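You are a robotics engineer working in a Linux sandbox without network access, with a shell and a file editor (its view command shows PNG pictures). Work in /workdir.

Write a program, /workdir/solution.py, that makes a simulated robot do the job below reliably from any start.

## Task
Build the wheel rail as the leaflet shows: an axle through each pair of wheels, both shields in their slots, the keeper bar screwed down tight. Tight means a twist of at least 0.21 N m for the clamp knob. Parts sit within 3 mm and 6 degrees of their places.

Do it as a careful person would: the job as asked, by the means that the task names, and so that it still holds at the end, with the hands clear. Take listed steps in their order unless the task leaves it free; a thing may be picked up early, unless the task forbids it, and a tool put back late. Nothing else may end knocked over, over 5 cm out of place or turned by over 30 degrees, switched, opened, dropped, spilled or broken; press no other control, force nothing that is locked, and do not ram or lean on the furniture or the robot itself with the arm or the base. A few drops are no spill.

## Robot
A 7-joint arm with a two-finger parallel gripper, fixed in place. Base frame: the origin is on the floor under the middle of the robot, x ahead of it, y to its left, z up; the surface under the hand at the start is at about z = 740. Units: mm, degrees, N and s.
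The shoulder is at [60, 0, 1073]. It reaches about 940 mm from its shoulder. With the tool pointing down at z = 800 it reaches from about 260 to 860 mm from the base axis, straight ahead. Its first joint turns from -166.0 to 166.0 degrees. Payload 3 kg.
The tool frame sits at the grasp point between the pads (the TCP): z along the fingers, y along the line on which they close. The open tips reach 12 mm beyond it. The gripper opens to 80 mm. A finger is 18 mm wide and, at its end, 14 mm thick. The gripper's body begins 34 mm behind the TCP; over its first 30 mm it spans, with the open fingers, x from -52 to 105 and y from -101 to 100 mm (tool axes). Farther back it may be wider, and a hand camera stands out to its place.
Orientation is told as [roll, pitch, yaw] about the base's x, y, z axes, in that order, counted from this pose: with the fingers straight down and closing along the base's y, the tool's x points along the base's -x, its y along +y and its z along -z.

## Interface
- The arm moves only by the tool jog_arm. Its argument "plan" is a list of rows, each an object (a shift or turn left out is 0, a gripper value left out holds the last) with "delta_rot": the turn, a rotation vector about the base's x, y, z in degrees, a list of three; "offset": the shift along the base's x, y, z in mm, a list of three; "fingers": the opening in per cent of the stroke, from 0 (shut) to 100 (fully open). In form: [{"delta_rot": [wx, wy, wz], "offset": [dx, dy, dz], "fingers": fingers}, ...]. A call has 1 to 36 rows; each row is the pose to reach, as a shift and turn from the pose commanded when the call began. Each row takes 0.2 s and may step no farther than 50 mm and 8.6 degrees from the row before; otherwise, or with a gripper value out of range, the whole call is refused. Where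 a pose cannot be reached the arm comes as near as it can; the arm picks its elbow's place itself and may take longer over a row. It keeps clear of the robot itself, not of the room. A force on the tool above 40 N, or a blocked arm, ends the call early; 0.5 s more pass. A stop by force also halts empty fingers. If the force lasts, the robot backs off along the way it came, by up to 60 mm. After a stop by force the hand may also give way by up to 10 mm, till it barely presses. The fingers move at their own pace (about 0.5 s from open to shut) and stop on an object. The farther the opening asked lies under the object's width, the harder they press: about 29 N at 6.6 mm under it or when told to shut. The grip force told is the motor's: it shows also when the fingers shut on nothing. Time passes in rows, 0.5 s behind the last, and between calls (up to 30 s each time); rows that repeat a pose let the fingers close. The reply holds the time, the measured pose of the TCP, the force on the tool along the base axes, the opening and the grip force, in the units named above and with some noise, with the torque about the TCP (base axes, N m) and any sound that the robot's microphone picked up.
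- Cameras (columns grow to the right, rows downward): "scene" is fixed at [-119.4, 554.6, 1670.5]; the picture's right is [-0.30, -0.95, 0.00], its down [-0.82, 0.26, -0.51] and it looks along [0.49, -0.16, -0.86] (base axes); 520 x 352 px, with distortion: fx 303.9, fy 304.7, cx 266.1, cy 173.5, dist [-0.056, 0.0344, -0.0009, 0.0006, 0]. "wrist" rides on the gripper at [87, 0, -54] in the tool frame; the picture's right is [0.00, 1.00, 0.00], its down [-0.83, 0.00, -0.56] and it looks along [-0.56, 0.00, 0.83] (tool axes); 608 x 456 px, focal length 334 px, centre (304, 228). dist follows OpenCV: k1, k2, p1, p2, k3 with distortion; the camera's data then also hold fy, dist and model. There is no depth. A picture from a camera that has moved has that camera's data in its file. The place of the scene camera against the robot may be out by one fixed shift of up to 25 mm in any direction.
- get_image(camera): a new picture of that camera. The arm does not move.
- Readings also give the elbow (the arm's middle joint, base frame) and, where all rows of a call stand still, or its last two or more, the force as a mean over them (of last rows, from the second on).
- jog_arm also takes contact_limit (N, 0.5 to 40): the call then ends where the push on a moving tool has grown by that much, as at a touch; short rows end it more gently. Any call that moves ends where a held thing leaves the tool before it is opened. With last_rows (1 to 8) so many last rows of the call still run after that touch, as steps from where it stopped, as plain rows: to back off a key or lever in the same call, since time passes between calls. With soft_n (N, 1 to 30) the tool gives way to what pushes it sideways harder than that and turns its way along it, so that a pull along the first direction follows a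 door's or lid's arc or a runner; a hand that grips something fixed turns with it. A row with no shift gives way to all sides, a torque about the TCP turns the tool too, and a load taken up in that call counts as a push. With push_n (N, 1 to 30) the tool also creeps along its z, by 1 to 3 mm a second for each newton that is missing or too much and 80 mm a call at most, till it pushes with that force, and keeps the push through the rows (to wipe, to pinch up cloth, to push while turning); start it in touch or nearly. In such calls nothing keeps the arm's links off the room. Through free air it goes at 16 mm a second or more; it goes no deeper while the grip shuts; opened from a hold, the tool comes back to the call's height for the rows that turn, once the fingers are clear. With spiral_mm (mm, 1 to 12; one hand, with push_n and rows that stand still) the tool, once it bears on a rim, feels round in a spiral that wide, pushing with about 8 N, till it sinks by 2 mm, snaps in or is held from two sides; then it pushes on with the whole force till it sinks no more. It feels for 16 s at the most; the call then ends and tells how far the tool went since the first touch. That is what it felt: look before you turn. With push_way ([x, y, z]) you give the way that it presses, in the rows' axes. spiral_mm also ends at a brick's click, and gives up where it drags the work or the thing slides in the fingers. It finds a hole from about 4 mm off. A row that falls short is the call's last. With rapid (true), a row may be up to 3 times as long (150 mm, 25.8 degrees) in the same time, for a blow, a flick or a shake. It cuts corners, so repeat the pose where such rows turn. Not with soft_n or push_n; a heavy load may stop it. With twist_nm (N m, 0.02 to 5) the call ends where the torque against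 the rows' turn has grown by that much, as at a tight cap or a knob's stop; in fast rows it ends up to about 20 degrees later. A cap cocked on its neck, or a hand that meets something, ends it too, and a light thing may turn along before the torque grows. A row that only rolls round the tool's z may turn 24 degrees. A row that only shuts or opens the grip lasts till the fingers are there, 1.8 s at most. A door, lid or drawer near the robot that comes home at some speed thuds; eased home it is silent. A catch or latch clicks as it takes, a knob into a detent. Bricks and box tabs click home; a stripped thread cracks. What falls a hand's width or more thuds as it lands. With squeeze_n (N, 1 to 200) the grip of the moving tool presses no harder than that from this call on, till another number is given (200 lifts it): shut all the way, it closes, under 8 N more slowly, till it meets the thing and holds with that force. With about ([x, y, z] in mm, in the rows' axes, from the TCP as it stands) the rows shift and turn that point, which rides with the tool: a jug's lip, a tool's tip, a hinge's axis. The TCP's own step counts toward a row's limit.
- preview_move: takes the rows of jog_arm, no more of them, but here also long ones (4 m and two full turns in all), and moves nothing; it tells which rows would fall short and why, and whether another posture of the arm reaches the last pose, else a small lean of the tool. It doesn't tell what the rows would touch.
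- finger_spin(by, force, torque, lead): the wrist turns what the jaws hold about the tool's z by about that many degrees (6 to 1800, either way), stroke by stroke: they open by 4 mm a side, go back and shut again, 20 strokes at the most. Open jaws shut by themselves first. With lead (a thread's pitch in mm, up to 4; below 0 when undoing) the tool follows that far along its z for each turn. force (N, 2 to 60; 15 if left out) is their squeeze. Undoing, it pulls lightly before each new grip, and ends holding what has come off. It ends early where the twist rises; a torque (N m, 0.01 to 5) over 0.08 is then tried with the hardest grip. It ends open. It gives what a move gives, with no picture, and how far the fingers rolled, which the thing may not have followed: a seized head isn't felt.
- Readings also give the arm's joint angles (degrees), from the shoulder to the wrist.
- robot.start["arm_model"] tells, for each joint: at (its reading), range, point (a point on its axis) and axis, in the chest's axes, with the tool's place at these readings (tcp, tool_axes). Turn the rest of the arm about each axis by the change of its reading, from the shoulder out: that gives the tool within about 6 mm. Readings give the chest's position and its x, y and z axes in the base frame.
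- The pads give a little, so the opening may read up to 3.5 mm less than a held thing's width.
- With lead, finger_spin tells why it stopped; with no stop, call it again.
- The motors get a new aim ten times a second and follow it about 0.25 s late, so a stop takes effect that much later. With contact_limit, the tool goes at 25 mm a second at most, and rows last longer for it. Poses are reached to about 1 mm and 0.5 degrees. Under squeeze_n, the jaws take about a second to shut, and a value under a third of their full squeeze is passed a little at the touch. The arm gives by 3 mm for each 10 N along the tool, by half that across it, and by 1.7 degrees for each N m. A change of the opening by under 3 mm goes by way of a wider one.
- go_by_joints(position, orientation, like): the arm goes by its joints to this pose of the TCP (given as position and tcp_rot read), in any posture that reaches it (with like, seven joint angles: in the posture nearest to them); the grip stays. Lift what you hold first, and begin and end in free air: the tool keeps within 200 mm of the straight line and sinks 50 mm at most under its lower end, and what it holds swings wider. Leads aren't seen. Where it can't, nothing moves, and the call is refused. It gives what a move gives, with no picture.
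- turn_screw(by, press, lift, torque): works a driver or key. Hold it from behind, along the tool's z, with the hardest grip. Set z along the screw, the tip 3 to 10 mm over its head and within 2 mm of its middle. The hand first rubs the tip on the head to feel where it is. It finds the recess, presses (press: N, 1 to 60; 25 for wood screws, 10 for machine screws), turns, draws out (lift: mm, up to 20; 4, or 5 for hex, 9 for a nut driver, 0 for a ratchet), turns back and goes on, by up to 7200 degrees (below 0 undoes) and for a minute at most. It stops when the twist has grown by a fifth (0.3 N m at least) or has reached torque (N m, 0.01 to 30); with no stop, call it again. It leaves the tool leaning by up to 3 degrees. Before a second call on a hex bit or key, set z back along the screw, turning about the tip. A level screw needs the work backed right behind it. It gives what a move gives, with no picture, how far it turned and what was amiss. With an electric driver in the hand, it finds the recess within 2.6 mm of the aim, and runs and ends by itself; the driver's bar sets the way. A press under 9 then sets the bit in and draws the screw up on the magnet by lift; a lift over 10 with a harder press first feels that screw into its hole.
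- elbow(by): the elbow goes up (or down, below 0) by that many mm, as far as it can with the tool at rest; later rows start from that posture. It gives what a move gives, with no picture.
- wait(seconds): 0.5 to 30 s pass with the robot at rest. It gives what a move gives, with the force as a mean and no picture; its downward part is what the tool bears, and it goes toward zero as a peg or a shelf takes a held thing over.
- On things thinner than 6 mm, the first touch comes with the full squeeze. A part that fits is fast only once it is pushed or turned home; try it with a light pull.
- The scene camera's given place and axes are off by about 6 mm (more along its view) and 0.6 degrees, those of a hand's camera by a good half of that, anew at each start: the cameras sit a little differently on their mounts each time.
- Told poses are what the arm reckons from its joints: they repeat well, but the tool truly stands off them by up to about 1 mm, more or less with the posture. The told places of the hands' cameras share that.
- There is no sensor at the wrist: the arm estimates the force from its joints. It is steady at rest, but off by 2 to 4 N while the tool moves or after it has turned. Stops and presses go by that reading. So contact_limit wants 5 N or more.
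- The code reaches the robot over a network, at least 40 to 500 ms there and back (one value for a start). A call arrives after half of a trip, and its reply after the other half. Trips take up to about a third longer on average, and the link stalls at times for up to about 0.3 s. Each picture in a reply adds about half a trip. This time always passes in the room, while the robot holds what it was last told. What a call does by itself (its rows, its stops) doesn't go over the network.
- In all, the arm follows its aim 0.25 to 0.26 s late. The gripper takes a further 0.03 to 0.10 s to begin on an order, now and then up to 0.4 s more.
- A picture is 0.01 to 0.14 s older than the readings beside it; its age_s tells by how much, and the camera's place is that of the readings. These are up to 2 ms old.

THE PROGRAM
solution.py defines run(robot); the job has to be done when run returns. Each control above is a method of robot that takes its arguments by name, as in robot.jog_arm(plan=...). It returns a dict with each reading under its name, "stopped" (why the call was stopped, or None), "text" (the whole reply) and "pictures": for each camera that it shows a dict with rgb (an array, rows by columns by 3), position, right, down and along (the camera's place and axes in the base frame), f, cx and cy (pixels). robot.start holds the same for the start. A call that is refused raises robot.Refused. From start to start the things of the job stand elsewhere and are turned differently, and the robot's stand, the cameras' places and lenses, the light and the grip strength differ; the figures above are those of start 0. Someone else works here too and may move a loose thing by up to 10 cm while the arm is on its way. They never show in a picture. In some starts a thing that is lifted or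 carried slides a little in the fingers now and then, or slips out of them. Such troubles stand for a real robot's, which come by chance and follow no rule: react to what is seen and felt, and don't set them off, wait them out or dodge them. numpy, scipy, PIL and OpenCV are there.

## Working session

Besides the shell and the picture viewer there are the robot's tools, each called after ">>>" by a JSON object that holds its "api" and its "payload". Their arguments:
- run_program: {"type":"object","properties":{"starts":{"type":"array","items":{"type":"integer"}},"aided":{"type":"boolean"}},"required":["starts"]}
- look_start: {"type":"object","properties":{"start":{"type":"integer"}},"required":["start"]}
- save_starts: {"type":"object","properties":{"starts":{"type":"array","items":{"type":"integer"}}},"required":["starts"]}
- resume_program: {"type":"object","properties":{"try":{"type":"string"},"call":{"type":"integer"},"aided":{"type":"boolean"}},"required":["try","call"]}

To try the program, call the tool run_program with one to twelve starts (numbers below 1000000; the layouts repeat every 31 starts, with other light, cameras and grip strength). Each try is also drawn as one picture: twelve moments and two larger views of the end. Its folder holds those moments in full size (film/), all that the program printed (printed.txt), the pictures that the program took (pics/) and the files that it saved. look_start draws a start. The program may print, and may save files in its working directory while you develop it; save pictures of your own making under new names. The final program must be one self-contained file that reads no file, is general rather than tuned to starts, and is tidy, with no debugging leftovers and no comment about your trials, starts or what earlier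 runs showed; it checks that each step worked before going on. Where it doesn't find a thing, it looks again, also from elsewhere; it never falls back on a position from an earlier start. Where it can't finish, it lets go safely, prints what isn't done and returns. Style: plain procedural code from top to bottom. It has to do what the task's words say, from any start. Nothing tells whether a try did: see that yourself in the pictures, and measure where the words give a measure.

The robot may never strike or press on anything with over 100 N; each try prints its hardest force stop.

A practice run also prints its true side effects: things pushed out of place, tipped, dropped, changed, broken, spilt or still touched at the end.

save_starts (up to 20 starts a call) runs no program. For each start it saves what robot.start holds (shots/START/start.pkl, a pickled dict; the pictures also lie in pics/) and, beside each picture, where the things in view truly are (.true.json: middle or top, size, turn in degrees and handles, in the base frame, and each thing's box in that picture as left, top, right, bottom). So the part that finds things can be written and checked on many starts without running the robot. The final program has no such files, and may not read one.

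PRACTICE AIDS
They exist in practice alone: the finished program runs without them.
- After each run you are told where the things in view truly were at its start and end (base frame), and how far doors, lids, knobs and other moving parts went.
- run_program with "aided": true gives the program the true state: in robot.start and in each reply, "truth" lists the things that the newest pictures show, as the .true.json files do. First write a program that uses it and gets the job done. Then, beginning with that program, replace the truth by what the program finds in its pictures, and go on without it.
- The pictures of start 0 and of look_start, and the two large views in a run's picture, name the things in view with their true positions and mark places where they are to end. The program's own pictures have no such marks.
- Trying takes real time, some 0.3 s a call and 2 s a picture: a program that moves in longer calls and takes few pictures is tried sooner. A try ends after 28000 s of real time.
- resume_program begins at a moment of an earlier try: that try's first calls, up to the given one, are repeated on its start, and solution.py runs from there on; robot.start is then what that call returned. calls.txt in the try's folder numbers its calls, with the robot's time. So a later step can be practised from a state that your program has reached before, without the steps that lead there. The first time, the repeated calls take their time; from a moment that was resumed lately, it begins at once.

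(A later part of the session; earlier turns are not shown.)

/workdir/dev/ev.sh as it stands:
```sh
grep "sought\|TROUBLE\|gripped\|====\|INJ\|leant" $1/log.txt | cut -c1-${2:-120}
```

>>> {"api": "run_program", "payload": {"starts": [146,147,148,149,150,153,154,151,152,155]}}

```text
start 146: the program ran to its end; ended at 781 s after 371 calls; force stops 0; side effects: none; picture: runs/041_start146/film.png
truly, at the start (base frame, mm): wheel rail frame middle [485.0, 383.0, 764.0], turned -34.0 degrees; rail wheel middle [156.0, 596.0, 779.0], turned -27.0 degrees; rail wheel middle [235.0, 556.0, 779.0], turned -27.0 degrees; rail wheel middle [184.0, 652.0, 779.0], turned -27.0 degrees; rail wheel middle [263.0, 612.0, 779.0], turned -27.0 degrees; rail wheel middle [212.0, 707.0, 779.0], turned -27.0 degrees; rail wheel middle [291.0, 667.0, 779.0], turned -27.0 degrees; rail wheel middle [240.0, 762.0, 779.0], turned -27.0 degrees; rail wheel middle [319.0, 722.0, 779.0], turned -27.0 degrees; steel axle middle [666.0, 179.0, 766.0], turned -25.0 degrees; steel axle middle [706.0, 160.0, 766.0], turned -25.0 degrees; steel axle middle [745.0, 141.0, 766.0], turned -25.0 degrees; steel axle middle [785.0, 122.0, 766.0], turned -25.0 degrees; side shield middle [285.0, 219.0, 768.0], turned -46.0 degrees; side shield middle [316.0, 248.0, 768.0], turned -46.0 degrees; keeper bar middle [347.0, 279.0, 764.0], turned -46.0 degrees
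truly, at the end (base frame, mm): wheel rail frame middle [485.0, 383.0, 764.0], turned -35.0 degrees; rail wheel middle [395.0, 422.0, 783.0], turned -35.0 degrees; rail wheel middle [418.0, 454.0, 783.0], turned -35.0 degrees; rail wheel middle [447.0, 385.0, 783.0], turned -35.0 degrees; rail wheel middle [470.0, 417.0, 783.0], turned -35.0 degrees; rail wheel middle [501.0, 349.0, 783.0], turned -35.0 degrees; rail wheel middle [523.0, 381.0, 783.0], turned -35.0 degrees; rail wheel middle [553.0, 313.0, 783.0], turned -35.0 degrees; rail wheel middle [576.0, 345.0, 783.0], turned -35.0 degrees; steel axle middle [406.0, 438.0, 784.0], turned -35.0 degrees; steel axle middle [459.0, 401.0, 784.0], turned -35.0 degrees; steel axle middle [512.0, 365.0, 784.0], turned -35.0 degrees; steel axle middle [565.0, 329.0, 784.0], turned -35.0 degrees; side shield middle [456.0, 342.0, 775.0], turned -35.0 degrees; side shield middle [514.0, 424.0, 775.0], turned -35.0 degrees; keeper bar middle [485.0, 383.0, 787.0], turned -35.0 degrees
The wheel rail is built.

start 147: the program ran to its end; ended at 797 s after 372 calls; force stops 0; side effects: none; picture: runs/041_start147/film.png
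truly, at the start (base frame, mm): wheel rail frame middle [452.0, 545.0, 764.0], turned -43.0 degrees; rail wheel middle [25.0, 719.0, 779.0], turned -61.0 degrees; rail wheel middle [69.0, 643.0, 779.0], turned -61.0 degrees; rail wheel middle [79.0, 750.0, 779.0], turned -61.0 degrees; rail wheel middle [123.0, 673.0, 779.0], turned -61.0 degrees; rail wheel middle [133.0, 780.0, 779.0], turned -61.0 degrees; rail wheel middle [177.0, 704.0, 779.0], turned -61.0 degrees; rail wheel middle [187.0, 811.0, 779.0], turned -61.0 degrees; rail wheel middle [231.0, 734.0, 779.0], turned -61.0 degrees; steel axle middle [619.0, 334.0, 766.0], turned -45.0 degrees; steel axle middle [650.0, 302.0, 766.0], turned -45.0 degrees; steel axle middle [681.0, 271.0, 766.0], turned -45.0 degrees; steel axle middle [712.0, 240.0, 766.0], turned -45.0 degrees; side shield middle [288.0, 395.0, 768.0], turned -49.0 degrees; side shield middle [319.0, 423.0, 768.0], turned -49.0 degrees; keeper bar middle [133.0, 454.0, 759.0], turned -46.0 degrees
truly, at the end (base frame, mm): wheel rail frame middle [452.0, 545.0, 764.0], turned -43.0 degrees; rail wheel middle [414.0, 552.0, 783.0], turned -43.0 degrees; rail wheel middle [395.0, 625.0, 783.0], turned -43.0 degrees; rail wheel middle [489.0, 538.0, 783.0], turned -43.0 degrees; rail wheel middle [368.0, 596.0, 783.0], turned -43.0 degrees; rail wheel middle [536.0, 495.0, 783.0], turned -43.0 degrees; rail wheel middle [442.0, 582.0, 783.0], turned -43.0 degrees; rail wheel middle [509.0, 466.0, 783.0], turned -43.0 degrees; rail wheel middle [462.0, 509.0, 783.0], turned -43.0 degrees; steel axle middle [429.0, 567.0, 784.0], turned -43.0 degrees; steel axle middle [476.0, 523.0, 784.0], turned -43.0 degrees; steel axle middle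 [522.0, 480.0, 784.0], turned -43.0 degrees; side shield middle [417.0, 508.0, 775.0], turned -43.0 degrees; side shield middle [486.0, 582.0, 775.0], turned -43.0 degrees; keeper bar middle [451.0, 545.0, 787.0], turned -43.0 degrees; clamp knob middle [582.0, 424.0, 784.0], turned -11.0 degrees
The wheel rail is built.

start 148: the program ran to its end; ended at 784 s after 391 calls; force stops 0; side effects: none; picture: runs/041_start148/film.png
truly, at the start (base frame, mm): wheel rail frame middle [391.0, 574.0, 764.0], turned -51.0 degrees; rail wheel middle [-3.0, 777.0, 779.0], turned -70.0 degrees; rail wheel middle [27.0, 694.0, 779.0], turned -70.0 degrees; rail wheel middle [56.0, 798.0, 779.0], turned -70.0 degrees; rail wheel middle [85.0, 715.0, 779.0], turned -70.0 degrees; rail wheel middle [114.0, 818.0, 779.0], turned -70.0 degrees; rail wheel middle [144.0, 735.0, 779.0], turned -70.0 degrees; rail wheel middle [173.0, 839.0, 779.0], turned -70.0 degrees; rail wheel middle [202.0, 756.0, 779.0], turned -70.0 degrees; steel axle middle [492.0, 278.0, 766.0], turned -30.0 degrees; steel axle middle [530.0, 256.0, 766.0], turned -30.0 degrees; steel axle middle [569.0, 234.0, 766.0], turned -30.0 degrees; steel axle middle [607.0, 212.0, 766.0], turned -30.0 degrees; side shield middle [208.0, 357.0, 768.0], turned -43.0 degrees; side shield middle [237.0, 387.0, 768.0], turned -43.0 degrees; keeper bar middle [267.0, 420.0, 764.0], turned -43.0 degrees
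truly, at the end (base frame, mm): wheel rail frame middle [391.0, 573.0, 764.0], turned -51.0 degrees; rail wheel middle [427.0, 561.0, 783.0], turned -51.0 degrees; rail wheel middle [346.0, 661.0, 783.0], turned -51.0 degrees; rail wheel middle [396.0, 536.0, 783.0], turned -51.0 degrees; rail wheel middle [316.0, 636.0, 783.0], turned -51.0 degrees; rail wheel middle [467.0, 511.0, 783.0], turned -51.0 degrees; rail wheel middle [386.0, 611.0, 783.0], turned -51.0 degrees; rail wheel middle [436.0, 486.0, 783.0], turned -51.0 degrees; rail wheel middle [356.0, 586.0, 783.0], turned -51.0 degrees; steel axle middle [371.0, 599.0, 784.0], turned -51.0 degrees; steel axle middle [411.0, 549.0, 784.0], turned -51.0 degrees; steel axle middle [451.0, 499.0, 784.0], turned -51.0 degrees; side shield middle [352.0, 541.0, 775.0], turned -51.0 degrees; side shield middle [430.0, 605.0, 775.0], turned -51.0 degrees; keeper bar middle [390.0, 574.0, 787.0], turned -51.0 degrees; clamp knob middle [279.0, 712.0, 784.0], turned -21.0 degrees
Trouble: the fingers did not get the knob.
The wheel rail is built.

start 149: the program ran to its end; ended at 748 s after 371 calls; force stops 0; side effects: none; picture: runs/041_start149/film.png
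truly, at the start (base frame, mm): wheel rail frame middle [451.0, 517.0, 764.0], turned 125.0 degrees; rail wheel middle [58.0, 692.0, 779.0], turned -43.0 degrees; rail wheel middle [122.0, 632.0, 779.0], turned -43.0 degrees; rail wheel middle [101.0, 737.0, 779.0], turned -43.0 degrees; rail wheel middle [165.0, 677.0, 779.0], turned -43.0 degrees; rail wheel middle [144.0, 782.0, 779.0], turned -43.0 degrees; rail wheel middle [208.0, 722.0, 779.0], turned -43.0 degrees; rail wheel middle [186.0, 828.0, 779.0], turned -43.0 degrees; rail wheel middle [250.0, 767.0, 779.0], turned -43.0 degrees; steel axle middle [635.0, 275.0, 766.0], turned -18.0 degrees; steel axle middle [677.0, 261.0, 766.0], turned -18.0 degrees; steel axle middle [719.0, 248.0, 766.0], turned -18.0 degrees; steel axle middle [761.0, 234.0, 766.0], turned -18.0 degrees; side shield middle [287.0, 351.0, 768.0], turned -41.0 degrees; side shield middle [315.0, 383.0, 768.0], turned -41.0 degrees; keeper bar middle [344.0, 416.0, 764.0], turned -41.0 degrees
truly, at the end (base frame, mm): wheel rail frame middle [451.0, 517.0, 764.0], turned 124.0 degrees; rail wheel middle [449.0, 555.0, 783.0], turned -56.0 degrees; rail wheel middle [414.0, 608.0, 783.0], turned -56.0 degrees; rail wheel middle [486.0, 502.0, 783.0], turned -56.0 degrees; rail wheel middle [382.0, 586.0, 783.0], turned -56.0 degrees; rail wheel middle [454.0, 480.0, 783.0], turned -56.0 degrees; rail wheel middle [417.0, 533.0, 783.0], turned -56.0 degrees; rail wheel middle [489.0, 427.0, 783.0], turned -56.0 degrees; rail wheel middle [522.0, 449.0, 783.0], turned -56.0 degrees; steel axle middle [398.0, 597.0, 784.0], turned -56.0 degrees; steel axle middle [433.0, 544.0, 784.0], turned -56.0 degrees; steel axle middle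 [470.0, 491.0, 784.0], turned -56.0 degrees; steel axle middle [506.0, 438.0, 784.0], turned -56.0 degrees; side shield middle [410.0, 489.0, 775.0], turned -56.0 degrees; side shield middle [493.0, 546.0, 775.0], turned -56.0 degrees; keeper bar middle [451.0, 518.0, 787.0], turned -56.0 degrees
The wheel rail is built.

start 150: the program ran to its end; ended at 869 s after 369 calls; force stops 0; side effects: none; picture: runs/041_start150/film.png
truly, at the start (base frame, mm): wheel rail frame middle [459.0, 409.0, 764.0], turned -46.0 degrees; rail wheel middle [107.0, 712.0, 779.0], turned -79.0 degrees; rail wheel middle [124.0, 625.0, 779.0], turned -79.0 degrees; rail wheel middle [168.0, 724.0, 779.0], turned -79.0 degrees; rail wheel middle [185.0, 637.0, 779.0], turned -79.0 degrees; rail wheel middle [229.0, 736.0, 779.0], turned -79.0 degrees; rail wheel middle [246.0, 649.0, 779.0], turned -79.0 degrees; rail wheel middle [290.0, 748.0, 779.0], turned -79.0 degrees; rail wheel middle [307.0, 661.0, 779.0], turned -79.0 degrees; steel axle middle [653.0, 203.0, 766.0], turned -45.0 degrees; steel axle middle [684.0, 171.0, 766.0], turned -45.0 degrees; steel axle middle [715.0, 140.0, 766.0], turned -45.0 degrees; steel axle middle [746.0, 109.0, 766.0], turned -45.0 degrees; side shield middle [313.0, 265.0, 768.0], turned -48.0 degrees; side shield middle [344.0, 293.0, 768.0], turned -48.0 degrees; keeper bar middle [377.0, 322.0, 764.0], turned -48.0 degrees
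truly, at the end (base frame, mm): wheel rail frame middle [459.0, 409.0, 764.0], turned -46.0 degrees; rail wheel middle [495.0, 400.0, 783.0], turned -46.0 degrees; rail wheel middle [406.0, 492.0, 783.0], turned -46.0 degrees; rail wheel middle [466.0, 372.0, 783.0], turned -46.0 degrees; rail wheel middle [378.0, 465.0, 783.0], turned -46.0 degrees; rail wheel middle [539.0, 354.0, 783.0], turned -46.0 degrees; rail wheel middle [451.0, 446.0, 783.0], turned -46.0 degrees; rail wheel middle [510.0, 326.0, 783.0], turned -46.0 degrees; rail wheel middle [421.0, 418.0, 783.0], turned -46.0 degrees; steel axle middle [436.0, 432.0, 784.0], turned -46.0 degrees; steel axle middle [481.0, 386.0, 784.0], turned -46.0 degrees; steel axle middle [524.0, 340.0, 784.0], turned -46.0 degrees; side shield middle [422.0, 374.0, 775.0], turned -46.0 degrees; side shield middle [494.0, 444.0, 775.0], turned -46.0 degrees; keeper bar middle [459.0, 408.0, 787.0], turned -46.0 degrees; clamp knob middle [335.0, 538.0, 784.0], turned 106.0 degrees
The wheel rail is built.

start 153: the program ran to its end; ended at 817 s after 390 calls; force stops 0; side effects: none; picture: runs/041_start153/film.png
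truly, at the start (base frame, mm): wheel rail frame middle [536.0, 478.0, 764.0], turned -47.0 degrees; rail wheel middle [108.0, 650.0, 779.0], turned -68.0 degrees; rail wheel middle [140.0, 568.0, 779.0], turned -68.0 degrees; rail wheel middle [165.0, 673.0, 779.0], turned -68.0 degrees; rail wheel middle [198.0, 591.0, 779.0], turned -68.0 degrees; rail wheel middle [223.0, 695.0, 779.0], turned -68.0 degrees; rail wheel middle [255.0, 614.0, 779.0], turned -68.0 degrees; rail wheel middle [281.0, 718.0, 779.0], turned -68.0 degrees; rail wheel middle [313.0, 637.0, 779.0], turned -68.0 degrees; steel axle middle [669.0, 240.0, 766.0], turned -44.0 degrees; steel axle middle [700.0, 210.0, 766.0], turned -44.0 degrees; steel axle middle [732.0, 180.0, 766.0], turned -44.0 degrees; steel axle middle [764.0, 149.0, 766.0], turned -44.0 degrees; side shield middle [376.0, 297.0, 768.0], turned -49.0 degrees; side shield middle [408.0, 324.0, 768.0], turned -49.0 degrees; keeper bar middle [441.0, 353.0, 764.0], turned -49.0 degrees
truly, at the end (base frame, mm): wheel rail frame middle [536.0, 478.0, 764.0], turned -47.0 degrees; rail wheel middle [499.0, 488.0, 783.0], turned -47.0 degrees; rail wheel middle [485.0, 562.0, 783.0], turned -47.0 degrees; rail wheel middle [572.0, 468.0, 783.0], turned -47.0 degrees; rail wheel middle [456.0, 535.0, 783.0], turned -47.0 degrees; rail wheel middle [616.0, 423.0, 783.0], turned -47.0 degrees; rail wheel middle [528.0, 516.0, 783.0], turned -47.0 degrees; rail wheel middle [588.0, 395.0, 783.0], turned -47.0 degrees; rail wheel middle [544.0, 442.0, 783.0], turned -47.0 degrees; steel axle middle [514.0, 502.0, 784.0], turned -47.0 degrees; steel axle middle [559.0, 455.0, 784.0], turned -47.0 degrees; steel axle middle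 [602.0, 409.0, 784.0], turned -47.0 degrees; side shield middle [498.0, 444.0, 775.0], turned -47.0 degrees; side shield middle [572.0, 512.0, 775.0], turned -47.0 degrees; keeper bar middle [536.0, 477.0, 787.0], turned -47.0 degrees; clamp knob middle [414.0, 608.0, 784.0], turned -135.0 degrees
Trouble: the fingers did not get the knob.
The wheel rail is built.

start 154: the program ran to its end; ended at 826 s after 365 calls; force stops 0; side effects: none; picture: runs/041_start154/film.png
truly, at the start (base frame, mm): wheel rail frame middle [464.0, 482.0, 764.0], turned -57.0 degrees; rail wheel middle [57.0, 643.0, 779.0], turned -58.0 degrees; rail wheel middle [103.0, 568.0, 779.0], turned -58.0 degrees; rail wheel middle [109.0, 676.0, 779.0], turned -58.0 degrees; rail wheel middle [155.0, 601.0, 779.0], turned -58.0 degrees; rail wheel middle [162.0, 708.0, 779.0], turned -58.0 degrees; rail wheel middle [208.0, 633.0, 779.0], turned -58.0 degrees; rail wheel middle [215.0, 741.0, 779.0], turned -58.0 degrees; rail wheel middle [261.0, 666.0, 779.0], turned -58.0 degrees; steel axle middle [689.0, 286.0, 766.0], turned -32.0 degrees; steel axle middle [726.0, 263.0, 766.0], turned -32.0 degrees; steel axle middle [763.0, 239.0, 766.0], turned -32.0 degrees; steel axle middle [800.0, 216.0, 766.0], turned -32.0 degrees; side shield middle [299.0, 310.0, 768.0], turned -46.0 degrees; side shield middle [329.0, 339.0, 768.0], turned -46.0 degrees; keeper bar middle [360.0, 370.0, 764.0], turned -46.0 degrees
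truly, at the end (base frame, mm): wheel rail frame middle [464.0, 482.0, 764.0], turned -57.0 degrees; rail wheel middle [463.0, 520.0, 783.0], turned -57.0 degrees; rail wheel middle [428.0, 573.0, 783.0], turned -57.0 degrees; rail wheel middle [497.0, 465.0, 783.0], turned -57.0 degrees; rail wheel middle [395.0, 551.0, 783.0], turned -57.0 degrees; rail wheel middle [533.0, 413.0, 783.0], turned -57.0 degrees; rail wheel middle [429.0, 498.0, 783.0], turned -57.0 degrees; rail wheel middle [500.0, 391.0, 783.0], turned -57.0 degrees; rail wheel middle [465.0, 444.0, 783.0], turned -57.0 degrees; steel axle middle [446.0, 509.0, 784.0], turned -57.0 degrees; steel axle middle [481.0, 455.0, 784.0], turned -57.0 degrees; steel axle middle [516.0, 401.0, 784.0], turned -57.0 degrees; side shield middle [422.0, 454.0, 775.0], turned -57.0 degrees; side shield middle [507.0, 509.0, 775.0], turned -57.0 degrees; keeper bar middle [464.0, 481.0, 787.0], turned -57.0 degrees; clamp knob middle [561.0, 333.0, 784.0], turned 106.0 degrees
The wheel rail is built.

start 151: the program ran to its end; ended at 1227 s after 591 calls; force stops 1, the hardest at 40 N; side effects: none; picture: runs/041_start151/film.png
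truly, at the start (base frame, mm): wheel rail frame middle [430.0, 467.0, 764.0], turned -46.0 degrees; rail wheel middle [45.0, 667.0, 779.0], turned -37.0 degrees; rail wheel middle [115.0, 614.0, 779.0], turned -37.0 degrees; rail wheel middle [82.0, 716.0, 779.0], turned -37.0 degrees; rail wheel middle [153.0, 663.0, 779.0], turned -37.0 degrees; rail wheel middle [120.0, 765.0, 779.0], turned -37.0 degrees; rail wheel middle [190.0, 712.0, 779.0], turned -37.0 degrees; rail wheel middle [157.0, 815.0, 779.0], turned -37.0 degrees; rail wheel middle [227.0, 762.0, 779.0], turned -37.0 degrees; steel axle middle [547.0, 238.0, 766.0], turned -45.0 degrees; steel axle middle [578.0, 207.0, 766.0], turned -45.0 degrees; steel axle middle [609.0, 176.0, 766.0], turned -45.0 degrees; steel axle middle [640.0, 145.0, 766.0], turned -45.0 degrees; side shield middle [246.0, 290.0, 768.0], turned -41.0 degrees; side shield middle [274.0, 322.0, 768.0], turned -41.0 degrees; keeper bar middle [184.0, 264.0, 759.0], turned -44.0 degrees
truly, at the end (base frame, mm): wheel rail frame middle [431.0, 467.0, 764.0], turned -46.0 degrees; rail wheel middle [351.0, 523.0, 783.0], turned -46.0 degrees; rail wheel middle [379.0, 550.0, 783.0], turned -46.0 degrees; rail wheel middle [395.0, 477.0, 783.0], turned -46.0 degrees; rail wheel middle [423.0, 504.0, 783.0], turned -46.0 degrees; rail wheel middle [438.0, 429.0, 783.0], turned -47.0 degrees; rail wheel middle [467.0, 457.0, 783.0], turned -47.0 degrees; rail wheel middle [483.0, 384.0, 783.0], turned -46.0 degrees; rail wheel middle [512.0, 411.0, 783.0], turned -46.0 degrees; steel axle middle [409.0, 491.0, 784.0], turned -46.0 degrees; steel axle middle [453.0, 444.0, 784.0], turned -47.0 degrees; steel axle middle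 [497.0, 398.0, 784.0], turned -46.0 degrees; side shield middle [394.0, 432.0, 775.0], turned -46.0 degrees; side shield middle [467.0, 502.0, 775.0], turned -46.0 degrees; keeper bar middle [430.0, 467.0, 787.0], turned -47.0 degrees; clamp knob middle [553.0, 338.0, 784.0], turned -76.0 degrees
Trouble: the wheel has slipped out of the fingers.
Trouble: the wheel has slipped out of the fingers.
Trouble: a move fell short (stopped in row 3: the force on the tool passed its limit at 40 N (the readings are from after the stop); the commanded pose is now the measured one).
Trouble: the axle has slipped out of the fingers.
The wheel rail is built.

start 152: the program ran to its end; ended at 750 s after 369 calls; force stops 1, the hardest at 40 N; side effects: none; picture: runs/041_start152/film.png
truly, at the start (base frame, mm): wheel rail frame middle [353.0, 443.0, 764.0], turned -53.0 degrees; rail wheel middle [47.0, 648.0, 779.0], turned -43.0 degrees; rail wheel middle [111.0, 589.0, 779.0], turned -43.0 degrees; rail wheel middle [89.0, 694.0, 779.0], turned -43.0 degrees; rail wheel middle [153.0, 634.0, 779.0], turned -43.0 degrees; rail wheel middle [131.0, 740.0, 779.0], turned -43.0 degrees; rail wheel middle [195.0, 680.0, 779.0], turned -43.0 degrees; rail wheel middle [173.0, 785.0, 779.0], turned -43.0 degrees; rail wheel middle [238.0, 726.0, 779.0], turned -43.0 degrees; steel axle middle [578.0, 222.0, 766.0], turned -53.0 degrees; steel axle middle [604.0, 187.0, 766.0], turned -53.0 degrees; steel axle middle [630.0, 151.0, 766.0], turned -53.0 degrees; steel axle middle [656.0, 116.0, 766.0], turned -53.0 degrees; side shield middle [224.0, 268.0, 768.0], turned -44.0 degrees; side shield middle [253.0, 298.0, 768.0], turned -44.0 degrees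; keeper bar middle [283.0, 330.0, 764.0], turned -44.0 degrees
truly, at the end (base frame, mm): wheel rail frame middle [353.0, 443.0, 764.0], turned -53.0 degrees; rail wheel middle [350.0, 481.0, 783.0], turned -53.0 degrees; rail wheel middle [311.0, 531.0, 783.0], turned -53.0 degrees; rail wheel middle [389.0, 429.0, 783.0], turned -53.0 degrees; rail wheel middle [280.0, 508.0, 783.0], turned -53.0 degrees; rail wheel middle [357.0, 406.0, 783.0], turned -53.0 degrees; rail wheel middle [318.0, 456.0, 783.0], turned -53.0 degrees; rail wheel middle [396.0, 355.0, 783.0], turned -53.0 degrees; rail wheel middle [427.0, 379.0, 783.0], turned -53.0 degrees; steel axle middle [334.0, 468.0, 784.0], turned -53.0 degrees; steel axle middle [373.0, 418.0, 784.0], turned -53.0 degrees; steel axle middle [411.0, 367.0, 784.0], turned -53.0 degrees; side shield middle [313.0, 413.0, 775.0], turned -53.0 degrees; side shield middle [393.0, 473.0, 775.0], turned -53.0 degrees; keeper bar middle [353.0, 442.0, 787.0], turned -53.0 degrees; clamp knob middle [245.0, 584.0, 784.0], turned 89.0 degrees
The wheel rail is built.

start 155: the program ran to its end; ended at 485 s after 290 calls; force stops 0; side effects: none; picture: runs/041_start155/film.png
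truly, at the start (base frame, mm): wheel rail frame middle [472.0, 481.0, 764.0], turned -40.0 degrees; rail wheel middle [56.0, 639.0, 779.0], turned -61.0 degrees; rail wheel middle [99.0, 562.0, 779.0], turned -61.0 degrees; rail wheel middle [110.0, 669.0, 779.0], turned -61.0 degrees; rail wheel middle [153.0, 593.0, 779.0], turned -61.0 degrees; rail wheel middle [164.0, 700.0, 779.0], turned -61.0 degrees; rail wheel middle [207.0, 623.0, 779.0], turned -61.0 degrees; rail wheel middle [218.0, 730.0, 779.0], turned -61.0 degrees; rail wheel middle [261.0, 653.0, 779.0], turned -61.0 degrees; steel axle middle [594.0, 249.0, 766.0], turned -43.0 degrees; steel axle middle [626.0, 219.0, 766.0], turned -43.0 degrees; steel axle middle [658.0, 189.0, 766.0], turned -43.0 degrees; steel axle middle [691.0, 159.0, 766.0], turned -43.0 degrees; side shield middle [287.0, 287.0, 768.0], turned -45.0 degrees; side shield middle [317.0, 317.0, 768.0], turned -45.0 degrees; keeper bar middle [392.0, 389.0, 759.0], turned 140.0 degrees
truly, at the end (base frame, mm): wheel rail frame middle [472.0, 481.0, 764.0], turned -40.0 degrees; rail wheel middle [460.0, 516.0, 783.0], turned -40.0 degrees; rail wheel middle [412.0, 559.0, 783.0], turned -40.0 degrees; rail wheel middle [509.0, 475.0, 783.0], turned -40.0 degrees; rail wheel middle [386.0, 529.0, 783.0], turned -40.0 degrees; rail wheel middle [558.0, 435.0, 783.0], turned -40.0 degrees; rail wheel middle [436.0, 487.0, 783.0], turned -40.0 degrees; rail wheel middle [533.0, 404.0, 783.0], turned -40.0 degrees; rail wheel middle [484.0, 446.0, 783.0], turned -40.0 degrees; steel axle middle [399.0, 543.0, 784.0], turned -40.0 degrees; steel axle middle [448.0, 501.0, 784.0], turned -40.0 degrees; steel axle middle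 [497.0, 461.0, 784.0], turned -40.0 degrees; steel axle middle [545.0, 419.0, 784.0], turned -40.0 degrees; side shield middle [439.0, 442.0, 775.0], turned -40.0 degrees; side shield middle [504.0, 520.0, 775.0], turned -40.0 degrees; keeper bar middle [371.0, 366.0, 762.0], turned 143.0 degrees
Trouble: the keeper has slipped out of the fingers.
Trouble: the hand cannot get at the keeper.
Trouble: the hand cannot get at the keeper.
Not built in: keeper, knob, knob
```

```bash
cd /workdir && sh dev/ev.sh runs/041_start155 160 | tail -12; grep -n "force on the tool\|blocked" runs/041_start15[12]/log.txt | cut -c1-420; ls runs/041_start155/pics | tail -8; cat dev/lib.py
```

```text
295 gripped axle 7.00 [0.58 -0.42 0.42] [650.7 14.1 766.3 33.4 -0.00 0.00] 8.00 True
317 ==== DONE 12 axle
328 gripped shield 3.50 [0.18 0.53 0.30] [408.0 51.0 788.3 84.1 0.00 0.00] 3.80 True
353 ==== DONE 13 shield
365 gripped shield 3.50 [0.01 0.12 0.10] [366.1 51.6 788.3 83.4 -0.00 0.00] 3.80 True
389 ==== DONE 14 shield
403 gripped keeper 15.90 [-0.35 0.53 -0.37] [511.2 49.6 776.1 90.0 -0.32 -0.12] 16.00 True
407 TROUBLE the keeper has slipped out of the fingers [470.6 477.8 882.6 179.8 -0.30 -40.3] 0.00
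443 sought keeper True [372.7 367.8 782.0 172.5 0.98 -37.1]
443 TROUBLE the hand cannot get at the keeper [339.1 424.3 924.3 -159.3 -14.0 -135.9] 79.20
466 sought keeper True [372.6 367.8 782.0 -172.4 -1.08 142.9]
466 TROUBLE the hand cannot get at the keeper [339.1 427.2 924.8 -159.3 -14.0 -135.4] 79.20
runs/041_start151/log.txt:101:76     . 13 {'contact_limit': 7} [349.3 523.4 804.3] [0.05 0.50 0.84] [0.01 -0.00 0.13] [-1.0, -0.7, -0.3] -0.02 19.90 37.10 [64, 32, -2, 116, 3, 31, -74] ["stopped in row 13: the force on the tool changed by as much as was asked; the commanded pose now lies on the row's line, as far along as the tool got"]
runs/041_start151/log.txt:125:98     . 13 {'contact_limit': 7} [421.8 505.1 804.9] [-0.02 1.01 0.98] [-0.06 0.08 0.04] [-0.2, 2.0, 0.2] -0.03 19.90 36.60 [56, 35, -2, 110, 2, 34, -81] ["stopped in row 13: the force on the tool changed by as much as was asked; the commanded pose now lies on the row's line, as far along as the tool got"]
runs/041_start151/log.txt:149:120     . 13 {'contact_limit': 7} [394.3 476.9 804.6] [0.45 0.38 0.96] [0.30 0.14 0.01] [0.1, 0.1, 0.8] -0.14 19.90 37.30 [56, 30, -1, 119, 2, 29, -80] ["stopped in row 13: the force on the tool changed by as much as was asked; the commanded pose now lies on the row's line, as far along as the tool got"]
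runs/041_start151/log.txt:293:242     . 12 {'contact_limit': 8} [692.7 315.7 755.1] [0.65 0.18 6.93] [0.20 0.03 0.18] [0.2, 0.4, 0.2] 0.10 55.40 35.50 [24, 52, 1, 88, 11, 35, -74] ["stopped in row 12: the force on the tool changed by as much as was asked; the commanded pose now lies on the row's line, as far along as the tool got"]
runs/041_start151/log.txt:295:243     . 3 {'contact_limit': 12} [692.6 315.8 755.0] [0.55 0.28 6.83] [-0.20 0.13 -0.20] [0.0, -0.4, -0.5] -0.03 55.40 35.70 [24, 52, 1, 88, 11, 36, -73] ["stopped in row 3: the force on the tool changed by as much as was asked; the commanded pose now lies on the row's line, as far along as the tool got"]
runs/041_start151/log.txt:350:296     . 7 {'contact_limit': 7} [119.1 621.9 791.7] [-0.24 -0.25 12.1] [-0.02 -0.17 -0.13] [0.8, -0.2, -0.2] -0.07 55.00 35.70 [56, 65, 36, 67, -13, 90, -144] ["stopped in row 3: the force on the tool changed by as much as was asked; the commanded pose now lies on the row's line, as far along as the tool got"]
runs/041_start151/log.txt:354:298     . 7 {'contact_limit': 7} [120.3 622.8 791.6] [0.42 -0.07 12.0] [-0.10 -0.11 -0.13] [-0.4, -0.8, 0.0] 0.09 55.00 35.80 [56, 66, 36, 66, -13, 90, -144] ["stopped in row 3: the force on the tool changed by as much as was asked; the commanded pose now lies on the row's line, as far along as the tool got"]
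runs/041_start151/log.txt:358:301     . 7 {'contact_limit': 7} [118.5 621.9 791.9] [-0.30 0.47 12.3] [-0.03 0.31 0.45] [-0.7, -1.2, 0.0] -0.06 55.00 35.50 [56, 66, 36, 67, -13, 90, -144] ["stopped in row 3: the force on the tool changed by as much as was asked; the commanded pose now lies on the row's line, as far along as the tool got"]
runs/041_start151/log.txt:362:303     . 7 {'contact_limit': 7} [120.3 623.2 791.6] [-0.12 -0.39 12.0] [-0.10 -0.11 -0.13] [-1.0, -0.3, 2.0] 0.04 55.00 35.40 [56, 66, 36, 66, -13, 90, -144] ["stopped in row 3: the force on the tool changed by as much as was asked; the commanded pose now lies on the row's line, as far along as the tool got"]
runs/041_start151/log.txt:366:306     . 7 {'contact_limit': 7} [117.9 620.7 791.7] [-0.36 -0.01 12.1] [-0.10 -0.11 -0.13] [-0.2, -1.3, 0.6] -0.03 55.00 35.50 [56, 65, 36, 68, -13, 90, -143] ["stopped in row 3: the force on the tool changed by as much as was asked; the commanded pose now lies on the row's line, as far along as the tool got"]
runs/041_start151/log.txt:370:308     . 7 {'contact_limit': 7} [120.5 622.5 791.8] [0.92 0.03 12.2] [0.47 0.32 -0.11] [1.2, -0.2, 0.5] -0.08 55.00 35.70 [55, 65, 36, 67, -13, 89, -144] ["stopped in row 4: the force on the tool changed by as much as was asked; the commanded pose now lies on the row's line, as far along as the tool got"]
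runs/041_start151/log.txt:374:311     . 7 {'contact_limit': 7} [119.1 621.5 791.7] [-0.00 -0.33 12.1] [-0.10 -0.11 -0.13] [0.0, -1.6, 2.0] -0.02 55.00 35.10 [56, 65, 36, 67, -13, 90, -144] ["stopped in row 3: the force on the tool changed by as much as was asked; the commanded pose now lies on the row's line, as far along as the tool got"]
runs/041_start151/log.txt:383:321     . 7 {'contact_limit': 7} [37.4 658.9 791.4] [-0.29 -0.26 11.8] [0.12 0.10 0.36] [0.4, -0.3, 1.7] 0.05 55.00 35.50 [131, 50, -43, 112, -50, -1, 105] ["stopped in row 4: the force on the tool changed by as much as was asked; the commanded pose now lies on the row's line, as far along as the tool got"]
runs/041_start151/log.txt:387:324     . 7 {'contact_limit': 7} [37.8 660.3 791.3] [-0.43 0.42 11.7] [0.12 0.10 -0.24] [0.3, -0.4, 0.8] 0.08 55.00 35.10 [132, 51, -44, 113, -46, -1, 102] ["stopped in row 4: the force on the tool changed by as much as was asked; the commanded pose now lies on the row's line, as far along as the tool got"]
runs/041_start151/log.txt:391:327     . 7 {'contact_limit': 7} [36.7 657.6 791.3] [-0.44 -0.84 11.7] [-0.22 -0.02 -0.10] [-0.3, 0.3, 1.5] 0.13 55.00 35.80 [134, 51, -45, 114, -39, -1, 96] ["stopped in row 4: the force on the tool changed by as much as was asked; the commanded pose now lies on the row's line, as far along as the tool got"]
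runs/041_start151/log.txt:395:329     . 7 {'contact_limit': 7} [39.4 660.9 791.3] [0.63 0.30 11.7] [-0.14 -0.08 -0.10] [-1.6, -0.3, -0.4] -0.08 55.00 35.20 [133, 52, -44, 114, -39, -1, 96] ["stopped in row 4: the force on the tool changed by as much as was asked; the commanded pose now lies on the row's line, as far along as the tool got"]
runs/041_start151/log.txt:399:332     . 7 {'contact_limit': 7} [36.6 657.5 791.4] [-0.00 -0.22 11.8] [0.15 -0.02 0.29] [-0.1, -0.7, -1.3] -0.03 55.00 35.30 [134, 52, -45, 115, -39, -2, 96] ["stopped in row 4: the force on the tool changed by as much as was asked; the commanded pose now lies on the row's line, as far along as the tool got"]
runs/041_start151/log.txt:403:334     . 7 {'contact_limit': 7} [37.8 659.7 791.4] [-0.13 0.22 11.8] [0.15 -0.02 -0.21] [0.8, -0.8, 0.3] 0.18 55.00 35.20 [134, 52, -45, 114, -38, -2, 96] ["stopped in row 4: the force on the tool changed by as much as was asked; the commanded pose now lies on the row's line, as far along as the tool got"]
runs/041_start151/log.txt:407:337     . 7 {'contact_limit': 7} [37.6 658.9 791.2] [0.16 0.06 11.6] [0.07 0.04 0.29] [-0.8, -0.7, 1.2] -0.06 55.00 35.10 [134, 52, -45, 114, -39, -2, 96] ["stopped in row 4: the force on the tool changed by as much as was asked; the commanded pose now lies on the row's line, as far along as the tool got"]
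runs/041_start151/log.txt:416:347     . 12 {'contact_limit': 8} [-92.7 698.1 771.7] [-0.80 -0.00 6.52] [0.19 0.31 0.06] [0.3, 1.0, 0.3] 0.18 55.00 35.90 [126, 57, -32, 103, -35, -18, 63] ["stopped in row 12: the force on the tool changed by as much as was asked; the commanded pose now lies on the row's line, as far along as the tool got"]
runs/041_start151/log.txt:418:349     . 3 {'contact_limit': 12} [-92.2 698.3 771.7] [-0.30 0.20 6.52] [-0.01 -0.15 0.07] [-0.3, -0.4, 1.3] -0.18 55.00 36.00 [126, 56, -32, 103, -35, -17, 63] ["stopped in row 3: the force on the tool changed by as much as was asked; the commanded pose now lies on the row's line, as far along as the tool got"]
runs/041_start151/log.txt:542:440     . 7 {'contact_limit': 7} [107.4 605.6 790.9] [0.30 0.31 11.5] [-0.15 -0.26 0.23] [-0.2, -1.7, 0.8] 0.14 55.00 34.70 [136, 53, -50, 128, -18, -15, 75] ["stopped in row 4: the force on the tool changed by as much as was asked; the commanded pose now lies on the row's line, as far along as the tool got"]
runs/041_start151/log.txt:546:442     . 7 {'contact_limit': 7} [107.3 605.9 790.8] [-0.35 -0.11 11.4] [-0.12 0.28 -0.28] [0.6, -0.7, 1.1] 0.05 55.00 34.70 [136, 52, -49, 128, -18, -15, 75] ["stopped in row 4: the force on the tool changed by as much as was asked; the commanded pose now lies on the row's line, as far along as the tool got"]
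runs/041_start151/log.txt:550:445     . 7 {'contact_limit': 7} [107.2 604.2 790.9] [0.64 -0.37 11.5] [0.35 -0.26 0.29] [-0.9, -0.8, 0.5] -0.16 55.00 34.80 [137, 53, -50, 129, -17, -16, 75] ["stopped in row 4: the force on the tool changed by as much as was asked; the commanded pose now lies on the row's line, as far along as the tool got"]
runs/041_start151/log.txt:554:448     . 7 {'contact_limit': 7} [107.8 606.8 790.7] [-0.39 0.07 11.3] [-0.19 -0.14 -0.20] [-1.2, 0.6, 0.0] -0.06 55.00 33.80 [136, 52, -49, 128, -18, -14, 75] ["stopped in row 4: the force on the tool changed by as much as was asked; the commanded pose now lies on the row's line, as far along as the tool got"]
runs/041_start151/log.txt:558:450     . 7 {'contact_limit': 7} [106.1 603.9 790.7] [0.08 0.05 11.3] [-0.07 0.34 0.28] [-1.2, 0.1, 0.8] 0.04 55.00 34.60 [136, 52, -49, 129, -18, -15, 74] ["stopped in row 4: the force on the tool changed by as much as was asked; the commanded pose now lies on the row's line, as far along as the tool got"]
runs/041_start151/log.txt:562:453     . 7 {'contact_limit': 7} [107.3 606.0 790.8] [-0.05 0.39 11.4] [0.11 -0.08 -0.41] [1.0, -0.4, 0.8] 0.10 55.00 34.70 [136, 53, -49, 128, -17, -15, 75] ["stopped in row 4: the force on the tool changed by as much as was asked; the commanded pose now lies on the row's line, as far along as the tool got"]
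runs/041_start151/log.txt:566:455     . 7 {'contact_limit': 7} [106.8 604.8 790.8] [-0.06 -0.17 11.4] [0.11 -0.08 0.09] [0.5, -0.6, 2.3] 0.02 55.00 34.10 [136, 53, -49, 128, -17, -15, 74] ["stopped in row 4: the force on the tool changed by as much as was asked; the commanded pose now lies on the row's line, as far along as the tool got"]
runs/041_start151/log.txt:577:464     . 7 {'contact_limit': 7} [37.4 659.1 791.1] [0.10 0.41 11.7] [-0.03 -0.36 -0.12] [0.6, -1.2, 1.6] 0.01 55.00 33.90 [133, 52, -45, 114, -42, -1, 99] ["stopped in row 3: the force on the tool changed by as much as was asked; the commanded pose now lies on the row's line, as far along as the tool got"]
runs/041_start151/log.txt:581:467     . 7 {'contact_limit': 7} [37.3 659.5 791.2] [-0.54 0.09 11.8] [0.01 0.19 -0.03] [-1.2, -1.5, 0.9] 0.15 55.00 34.40 [133, 51, -44, 114, -42, -1, 99] ["stopped in row 4: the force on the tool changed by as much as was asked; the commanded pose now lies on the row's line, as far along as the tool got"]
runs/041_start151/log.txt:585:470     . 7 {'contact_limit': 7} [37.2 657.8 791.1] [0.44 -0.17 11.7] [0.01 0.19 -0.03] [-0.1, 0.1, 1.5] 0.08 55.00 34.40 [133, 51, -45, 114, -42, -2, 99] ["stopped in row 4: the force on the tool changed by as much as was asked; the commanded pose now lies on the row's line, as far along as the tool got"]
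runs/041_start151/log.txt:589:472     . 7 {'contact_limit': 7} [37.9 660.3 791.1] [-0.49 0.17 11.7] [-0.10 -0.12 0.31] [1.0, 0.6, 1.5] 0.03 55.00 34.80 [133, 52, -45, 113, -42, -1, 98] ["stopped in row 4: the force on the tool changed by as much as was asked; the commanded pose now lies on the row's line, as far along as the tool got"]
runs/041_start151/log.txt:593:475     . 7 {'contact_limit': 7} [36.1 657.8 791.1] [-0.12 0.54 11.7] [-0.10 -0.12 -0.29] [0.0, -0.1, 2.0] 0.01 55.00 35.20 [134, 51, -45, 114, -42, -1, 99] ["stopped in row 4: the force on the tool changed by as much as was asked; the commanded pose now lies on the row's line, as far along as the tool got"]
runs/041_start151/log.txt:597:477     . 7 {'contact_limit': 7} [38.2 658.4 791.2] [0.66 -0.61 11.8] [-0.05 -0.06 0.28] [0.0, -0.1, 0.5] 0.23 55.00 34.90 [133, 52, -45, 114, -42, -2, 98] ["stopped in row 4: the force on the tool changed by as much as was asked; the commanded pose now lies on the row's line, as far along as the tool got"]
runs/041_start151/log.txt:601:480     . 7 {'contact_limit': 7} [37.0 658.8 791.0] [-0.06 0.43 11.6] [0.20 -0.05 -0.09] [-0.2, -1.6, 0.6] 0.01 55.00 34.60 [134, 52, -45, 114, -41, -2, 99] ["stopped in row 4: the force on the tool changed by as much as was asked; the commanded pose now lies on the row's line, as far along as the tool got"]
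runs/041_start151/log.txt:610:491     . 12 {'contact_limit': 8} [-91.0 698.6 771.7] [0.88 0.61 6.80] [0.16 0.08 -0.14] [1.3, 0.1, 1.1] 0.15 55.00 34.60 [126, 57, -33, 103, -36, -18, 65] ["stopped in row 12: the force on the tool changed by as much as was asked; the commanded pose now lies on the row's line, as far along as the tool got"]
runs/041_start151/log.txt:612:493     . 3 {'contact_limit': 12} [-92.0 697.7 771.6] [-0.12 -0.29 6.70] [-0.14 -0.15 0.17] [-0.3, 0.5, 0.5] 0.06 55.00 34.40 [126, 57, -33, 103, -36, -18, 65] ["stopped in row 3: the force on the tool changed by as much as was asked; the commanded pose now lies on the row's line, as far along as the tool got"]
runs/041_start151/log.txt:664:536     . 13 {'contact_limit': 7} [510.7 410.7 804.6] [-0.01 -0.15 0.64] [-0.12 0.14 0.03] [-1.0, 1.5, 1.8] 0.09 19.90 37.10 [25, 35, 16, 112, -16, 34, -80] ["stopped in row 13: the force on the tool changed by as much as was asked; the commanded pose now lies on the row's line, as far along as the tool got"]
runs/041_start151/log.txt:690:561     . 3  [480.9 382.8 804.0] [-0.81 -0.82 -0.10] [0.32 0.12 0.13] [0.0, -0.2, 0.2] 0.06 31.60 0.00 [23, 30, 18, 122, -18, 29, -79] ['stops so far: 1, the hardest at 40 N', 'stopped in row 3: the force on the tool passed its limit at 40 N (the readings are from after the stop); the commanded pose is now the measured one']
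runs/041_start151/log.txt:691:561 TROUBLE a move fell short (stopped in row 3: the force on the tool passed its limit at 40 N (the readings are from after the stop); the commanded pose is now the measured one) [480.9 382.8 804.0 -179.9 0.30 -46.3] 31.60
runs/041_start151/log.txt:908:726     . 5 {'contact_limit': 7} [547.7 238.0 767.0] [0.24 0.27 1.48] [0.12 0.02 0.04] [0.5, -0.2, -0.5] 0.11 7.00 36.90 [15, 31, 9, 126, -12, 23, -10] ['stops so far: 1, the hardest at 40 N', "stopped in row 5: the force on the tool changed by as much as was asked; the commanded pose now lies on the row's line, as far along as the tool got"]
runs/041_start151/log.txt:965:781     . 14 {'contact_limit': 7} [470.3 505.8 824.5] [0.34 0.69 12.7] [-0.15 -0.12 -0.32] [-0.8, 0.2, 0.0] 0.02 3.10 37.30 [30, 39, 21, 102, -21, 41, -69] ['stops so far: 1, the hardest at 40 N', "stopped in row 11: the force on the tool changed by as much as was asked; the commanded pose now lies on the row's line, as far along as the tool got"]
runs/041_start151/log.txt:999:820     . 14 {'contact_limit': 7} [390.8 428.5 824.4] [0.49 0.13 12.5] [0.14 0.01 0.13] [-0.4, -0.5, 1.0] 0.01 3.10 36.40 [42, 23, 9, 128, -7, 28, -76] ['stops so far: 1, the hardest at 40 N', "stopped in row 11: the force on the tool changed by as much as was asked; the commanded pose now lies on the row's line, as far along as the tool got"]
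runs/041_start151/log.txt:1035:869     . 3 {'contact_limit': 7} [430.4 466.8 811.6] [0.05 0.13 2.86] [0.06 0.21 0.03] [-0.2, -0.1, -1.1] -0.09 16.00 36.70 [59, 31, -7, 116, 9, 32, -88] ['stops so far: 1, the hardest at 40 N', "stopped in row 3: the force on the tool changed by as much as was asked; the commanded pose now lies on the row's line, as far along as the tool got"]
runs/041_start151/log.txt:1065:901     . 8 {'contact_limit': 7} [307.8 596.2 808.3] [0.65 0.00 13.5] [0.09 -0.01 -0.13] [0.5, -0.7, -0.6] -0.05 24.60 36.50 [58, 38, 9, 104, -9, 37, -90] ['stops so far: 1, the hardest at 40 N', "stopped in row 5: the force on the tool changed by as much as was asked; the commanded pose now lies on the row's line, as far along as the tool got"]
runs/041_start151/log.txt:1068:909     . 5 {'contact_limit': 7} [306.9 596.7 802.1] [-0.25 0.50 7.30] [-0.00 0.02 0.37] [-0.4, -0.9, 1.4] 0.07 24.60 37.10 [58, 39, 9, 104, -9, 37, -90] ['stops so far: 1, the hardest at 40 N', "stopped in row 4: the force on the tool changed by as much as was asked; the commanded pose now lies on the row's line, as far along as the tool got"]
runs/041_start151/log.txt:1169:1079     . 8 {'contact_limit': 7} [551.7 338.0 801.2] [0.19 -0.33 7.43] [-0.03 -0.08 -0.25] [0.4, 0.5, 0.5] -0.02 24.60 36.90 [28, 32, 5, 116, -6, 31, -124] ['stops so far: 1, the hardest at 40 N', "stopped in row 6: the force on the tool changed by as much as was asked; the commanded pose now lies on the row's line, as far along as the tool got"]
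runs/041_start152/log.txt:173:130     . 13 {'contact_limit': 7} [388.7 429.8 803.6] [0.24 0.16 0.43] [0.09 -0.10 -0.05] [-1.1, 1.6, 2.2] 0.02 19.60 44.00 [40, 26, 10, 128, -11, 26, -67] ["stopped in row 13: the force on the tool changed by as much as was asked; the commanded pose now lies on the row's line, as far along as the tool got"]
runs/041_start152/log.txt:197:151     . 13 {'contact_limit': 7} [357.2 405.7 803.9] [0.22 0.16 0.44] [-0.15 -0.10 -0.15] [-0.5, -1.9, 2.7] -0.01 19.60 44.50 [39, 22, 12, 135, -12, 22, -64] ["stopped in row 13: the force on the tool changed by as much as was asked; the commanded pose now lies on the row's line, as far along as the tool got"]
runs/041_start152/log.txt:408:346     . 13 {'contact_limit': 7} [397.4 477.1 822.5] [0.58 0.65 11.9] [0.00 0.02 0.18] [0.2, -0.9, -0.3] 0.00 3.10 44.20 [46, 28, 8, 119, -7, 32, -67] ["stopped in row 10: the force on the tool changed by as much as was asked; the commanded pose now lies on the row's line, as far along as the tool got"]
runs/041_start152/log.txt:442:382     . 14 {'contact_limit': 7} [310.0 409.3 823.3] [0.90 -0.31 12.0] [0.08 0.08 -0.22] [-1.5, -0.9, -1.7] -0.04 3.10 44.20 [64, 16, -5, 141, 3, 22, -71] ["stopped in row 11: the force on the tool changed by as much as was asked; the commanded pose now lies on the row's line, as far along as the tool got"]
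runs/041_start152/log.txt:504:448     . 8 {'contact_limit': 7} [244.4 584.7 800.3] [-0.57 0.34 6.96] [0.13 0.07 0.19] [0.3, 0.5, -0.1] 0.01 24.60 44.00 [73, 34, 0, 112, 0, 32, -85] ["stopped in row 6: the force on the tool changed by as much as was asked; the commanded pose now lies on the row's line, as far along as the tool got"]
runs/041_start152/log.txt:603:608     . 8 {'contact_limit': 7} [460.1 301.5 800.9] [-0.43 -0.77 6.92] [0.04 0.11 -0.14] [3.7, 1.1, 0.0] 0.23 24.60 43.80 [46, 22, -8, 136, 8, 22, -126] ['stops so far: 1, the hardest at 40 N', 'stopped in row 6: the force on the tool passed its limit at 40 N (the readings are from after the stop); the commanded pose is now the measured one']
325_wrist.json
325_wrist.png
327_wrist.json
327_wrist.png
329_wrist.json
329_wrist.png
330_wrist.json
330_wrist.png
import pickle,time,glob,sys
t0=time.time()
for f in sorted(glob.glob('/workdir/src/[a-y]_*.py')): exec(compile(open(f).read(),f,'exec'))
np.set_printoptions(precision=2,suppress=True,linewidth=170)
def old(path,corr=True):
    d=pickle.load(open(path,'rb'));p=d['pic']
    N=np.eye(4);a=np.radians(34.2);N[:3,:3]=np.array([[0,1,0],[-np.cos(a),0,-np.sin(a)],[-np.sin(a),0,np.cos(a)]]).T;N[:3,3]=86.6,0,-53.6
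    T=np.eye(4);T[:3,:3]=Rotation.from_matrix(np.array([p['right'],p['down'],p['along']]).T).as_matrix()@N[:3,:3].T;T[:3,3]=d['p']
    STATE.setdefault('mount',N@moved(np.eye(4),[-1.66,2.92,-.46],[.34,.1,-.09]) if corr else N);STATE.setdefault('finger margin',1 if corr else 5)
    v=make_view(p,T,d['opening']);v['truth']=d['truth'];return v
def ps(m): return np.r_[m[:3,3],Rotation.from_matrix(m[:3,:3]).as_euler('xyz',degrees=True)]
def draw(view,things=None,sc=2,crop=None,fingers=False):
    im=cv2.resize((255*(view['rgb'][:,:,::-1]/255)**.75).astype('B'),None,fx=sc,fy=sc,interpolation=cv2.INTER_CUBIC)
    px=[visible_edges(t,view)[1] for t in (THINGS if things is None else things)]
    if fingers:
        for s,p in view['fingers']:
            P=apply(p,s['edges'][:,0]);px.append(project(view,P[~hidden(P,camera(view)[:3,3],view['fingers'])])[0])
    for x,y in np.vstack(px+[np.zeros((0,2))]): cv2.circle(im,(int((x+.5)*sc),int((y+.5)*sc)),int(sc>=2),(255,0,255),-1)
    im=im[::-1,::-1]
    if crop: im=im[int(crop[1]*sc):int(crop[3]*sc),int(crop[0]*sc):int(crop[2]*sc)]
    return im
def mont(ims,cols,out='a'):
    h=max(i.shape[0] for i in ims);w=max(i.shape[1] for i in ims)
    ims=[cv2.copyMakeBorder(np.ascontiguousarray(i),0,h-i.shape[0],0,w-i.shape[1],0) for i in ims]
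    while len(ims)%cols: ims.append(ims[0]*0)
    cv2.imwrite('/workdir/view/'+out+'.png',np.vstack([np.hstack(ims[i:i+cols]) for i in range(0,len(ims),cols)]))
def tune(kind,build,par,pairs,steps=(1,.4,.15),spread=None,axes=None):
    """pairs: (thing, views). coordinate search on sizes"""
    def score(p,w):
        SHAPES[kind]=make_shape(build(**p),step=1.2);s=[]
        for t,vs in pairs:
            for u,_ in pairs: u['lost']=u.get('solo') and u is not t
            for v in vs:
                P,q,n=visible_edges(t,v)
                if len(P): g=edge_profiles(v,q,n,3);k=np.exp(-.5*(np.arange(-6,7)/2/w)**2);s.append(np.sqrt(g+3)@k/k.sum())
        return np.concatenate(s).mean()
    for st,w in zip(steps,(1.2,.6,.3)):
        for rep in range(2):
            score(par,w)
            if spread:
                for t,vs in pairs:
                    for u,_ in pairs: u['lost']=u.get('solo') and u is not t
                    t['share']=fit(t,vs,spread)
            b=score(par,w)
            for k in par:
                for d in (st,-st):
                    n=0
                    while n<5 and (s:=score({**par,k:par[k]+d},w))>b: b=s;par[k]+=d;n+=1
                    if n: break
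    score(par,w);print(kind,{k:round(v,2) for k,v in par.items()})
    for t,_ in pairs: print('  ',ps(t['pose']),round(t.get('share',0),2))
import json,os
def load(run,n,state=True):
    run=glob.glob(f'/workdir/runs/{run}')[0]
    d=pickle.load(open(f'{run}/v{n:03d}.pkl','rb'))
    fs=sorted(glob.glob(run+'/pics/*_wrist.png'));fs=fs[1:]
    v=make_view({'rgb':cv2.imread(fs[n-1])[:,:,::-1],'f':333.8,'cx':304,'cy':228},d['tool'],d['opening'])
    if state:
        STATE.clear();STATE['missed']=[];STATE.update(d['state']);THINGS[:]=d['things'];TOOL['pose']=d['TOOL']['pose']
        if isinstance(STATE.get('bare spots'),list): STATE['bare spots']=np.array([[*p[:2,3],r] for r,p in STATE['bare spots']])
        for t in THINGS:
            if t['on'] and t['on']['id']==-1: t['on']=TOOL
    return v
def log(*a): print(*[ps(x) if getattr(x,'shape',0)==(4,4) else round(x,2) if isinstance(x,float) else x for x in a])
def full(run,n):
    vs=[load(run,m) for m in range(1,6)];v=load(run,n)
    if 'wood' not in STATE: map_bench(vs)
    for t in THINGS: t.setdefault('fallen',False);t.setdefault('placed',False)
    return v
import re
def picof(run,key,k=0):
    n=0;out=[]
    for l in open(f'runs/{run}/log.txt'):
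        m=re.search(r'pic (\d+)',l)
        if m: n=int(m[1])
        if key in l: out.append(n)
    return out[k]
```

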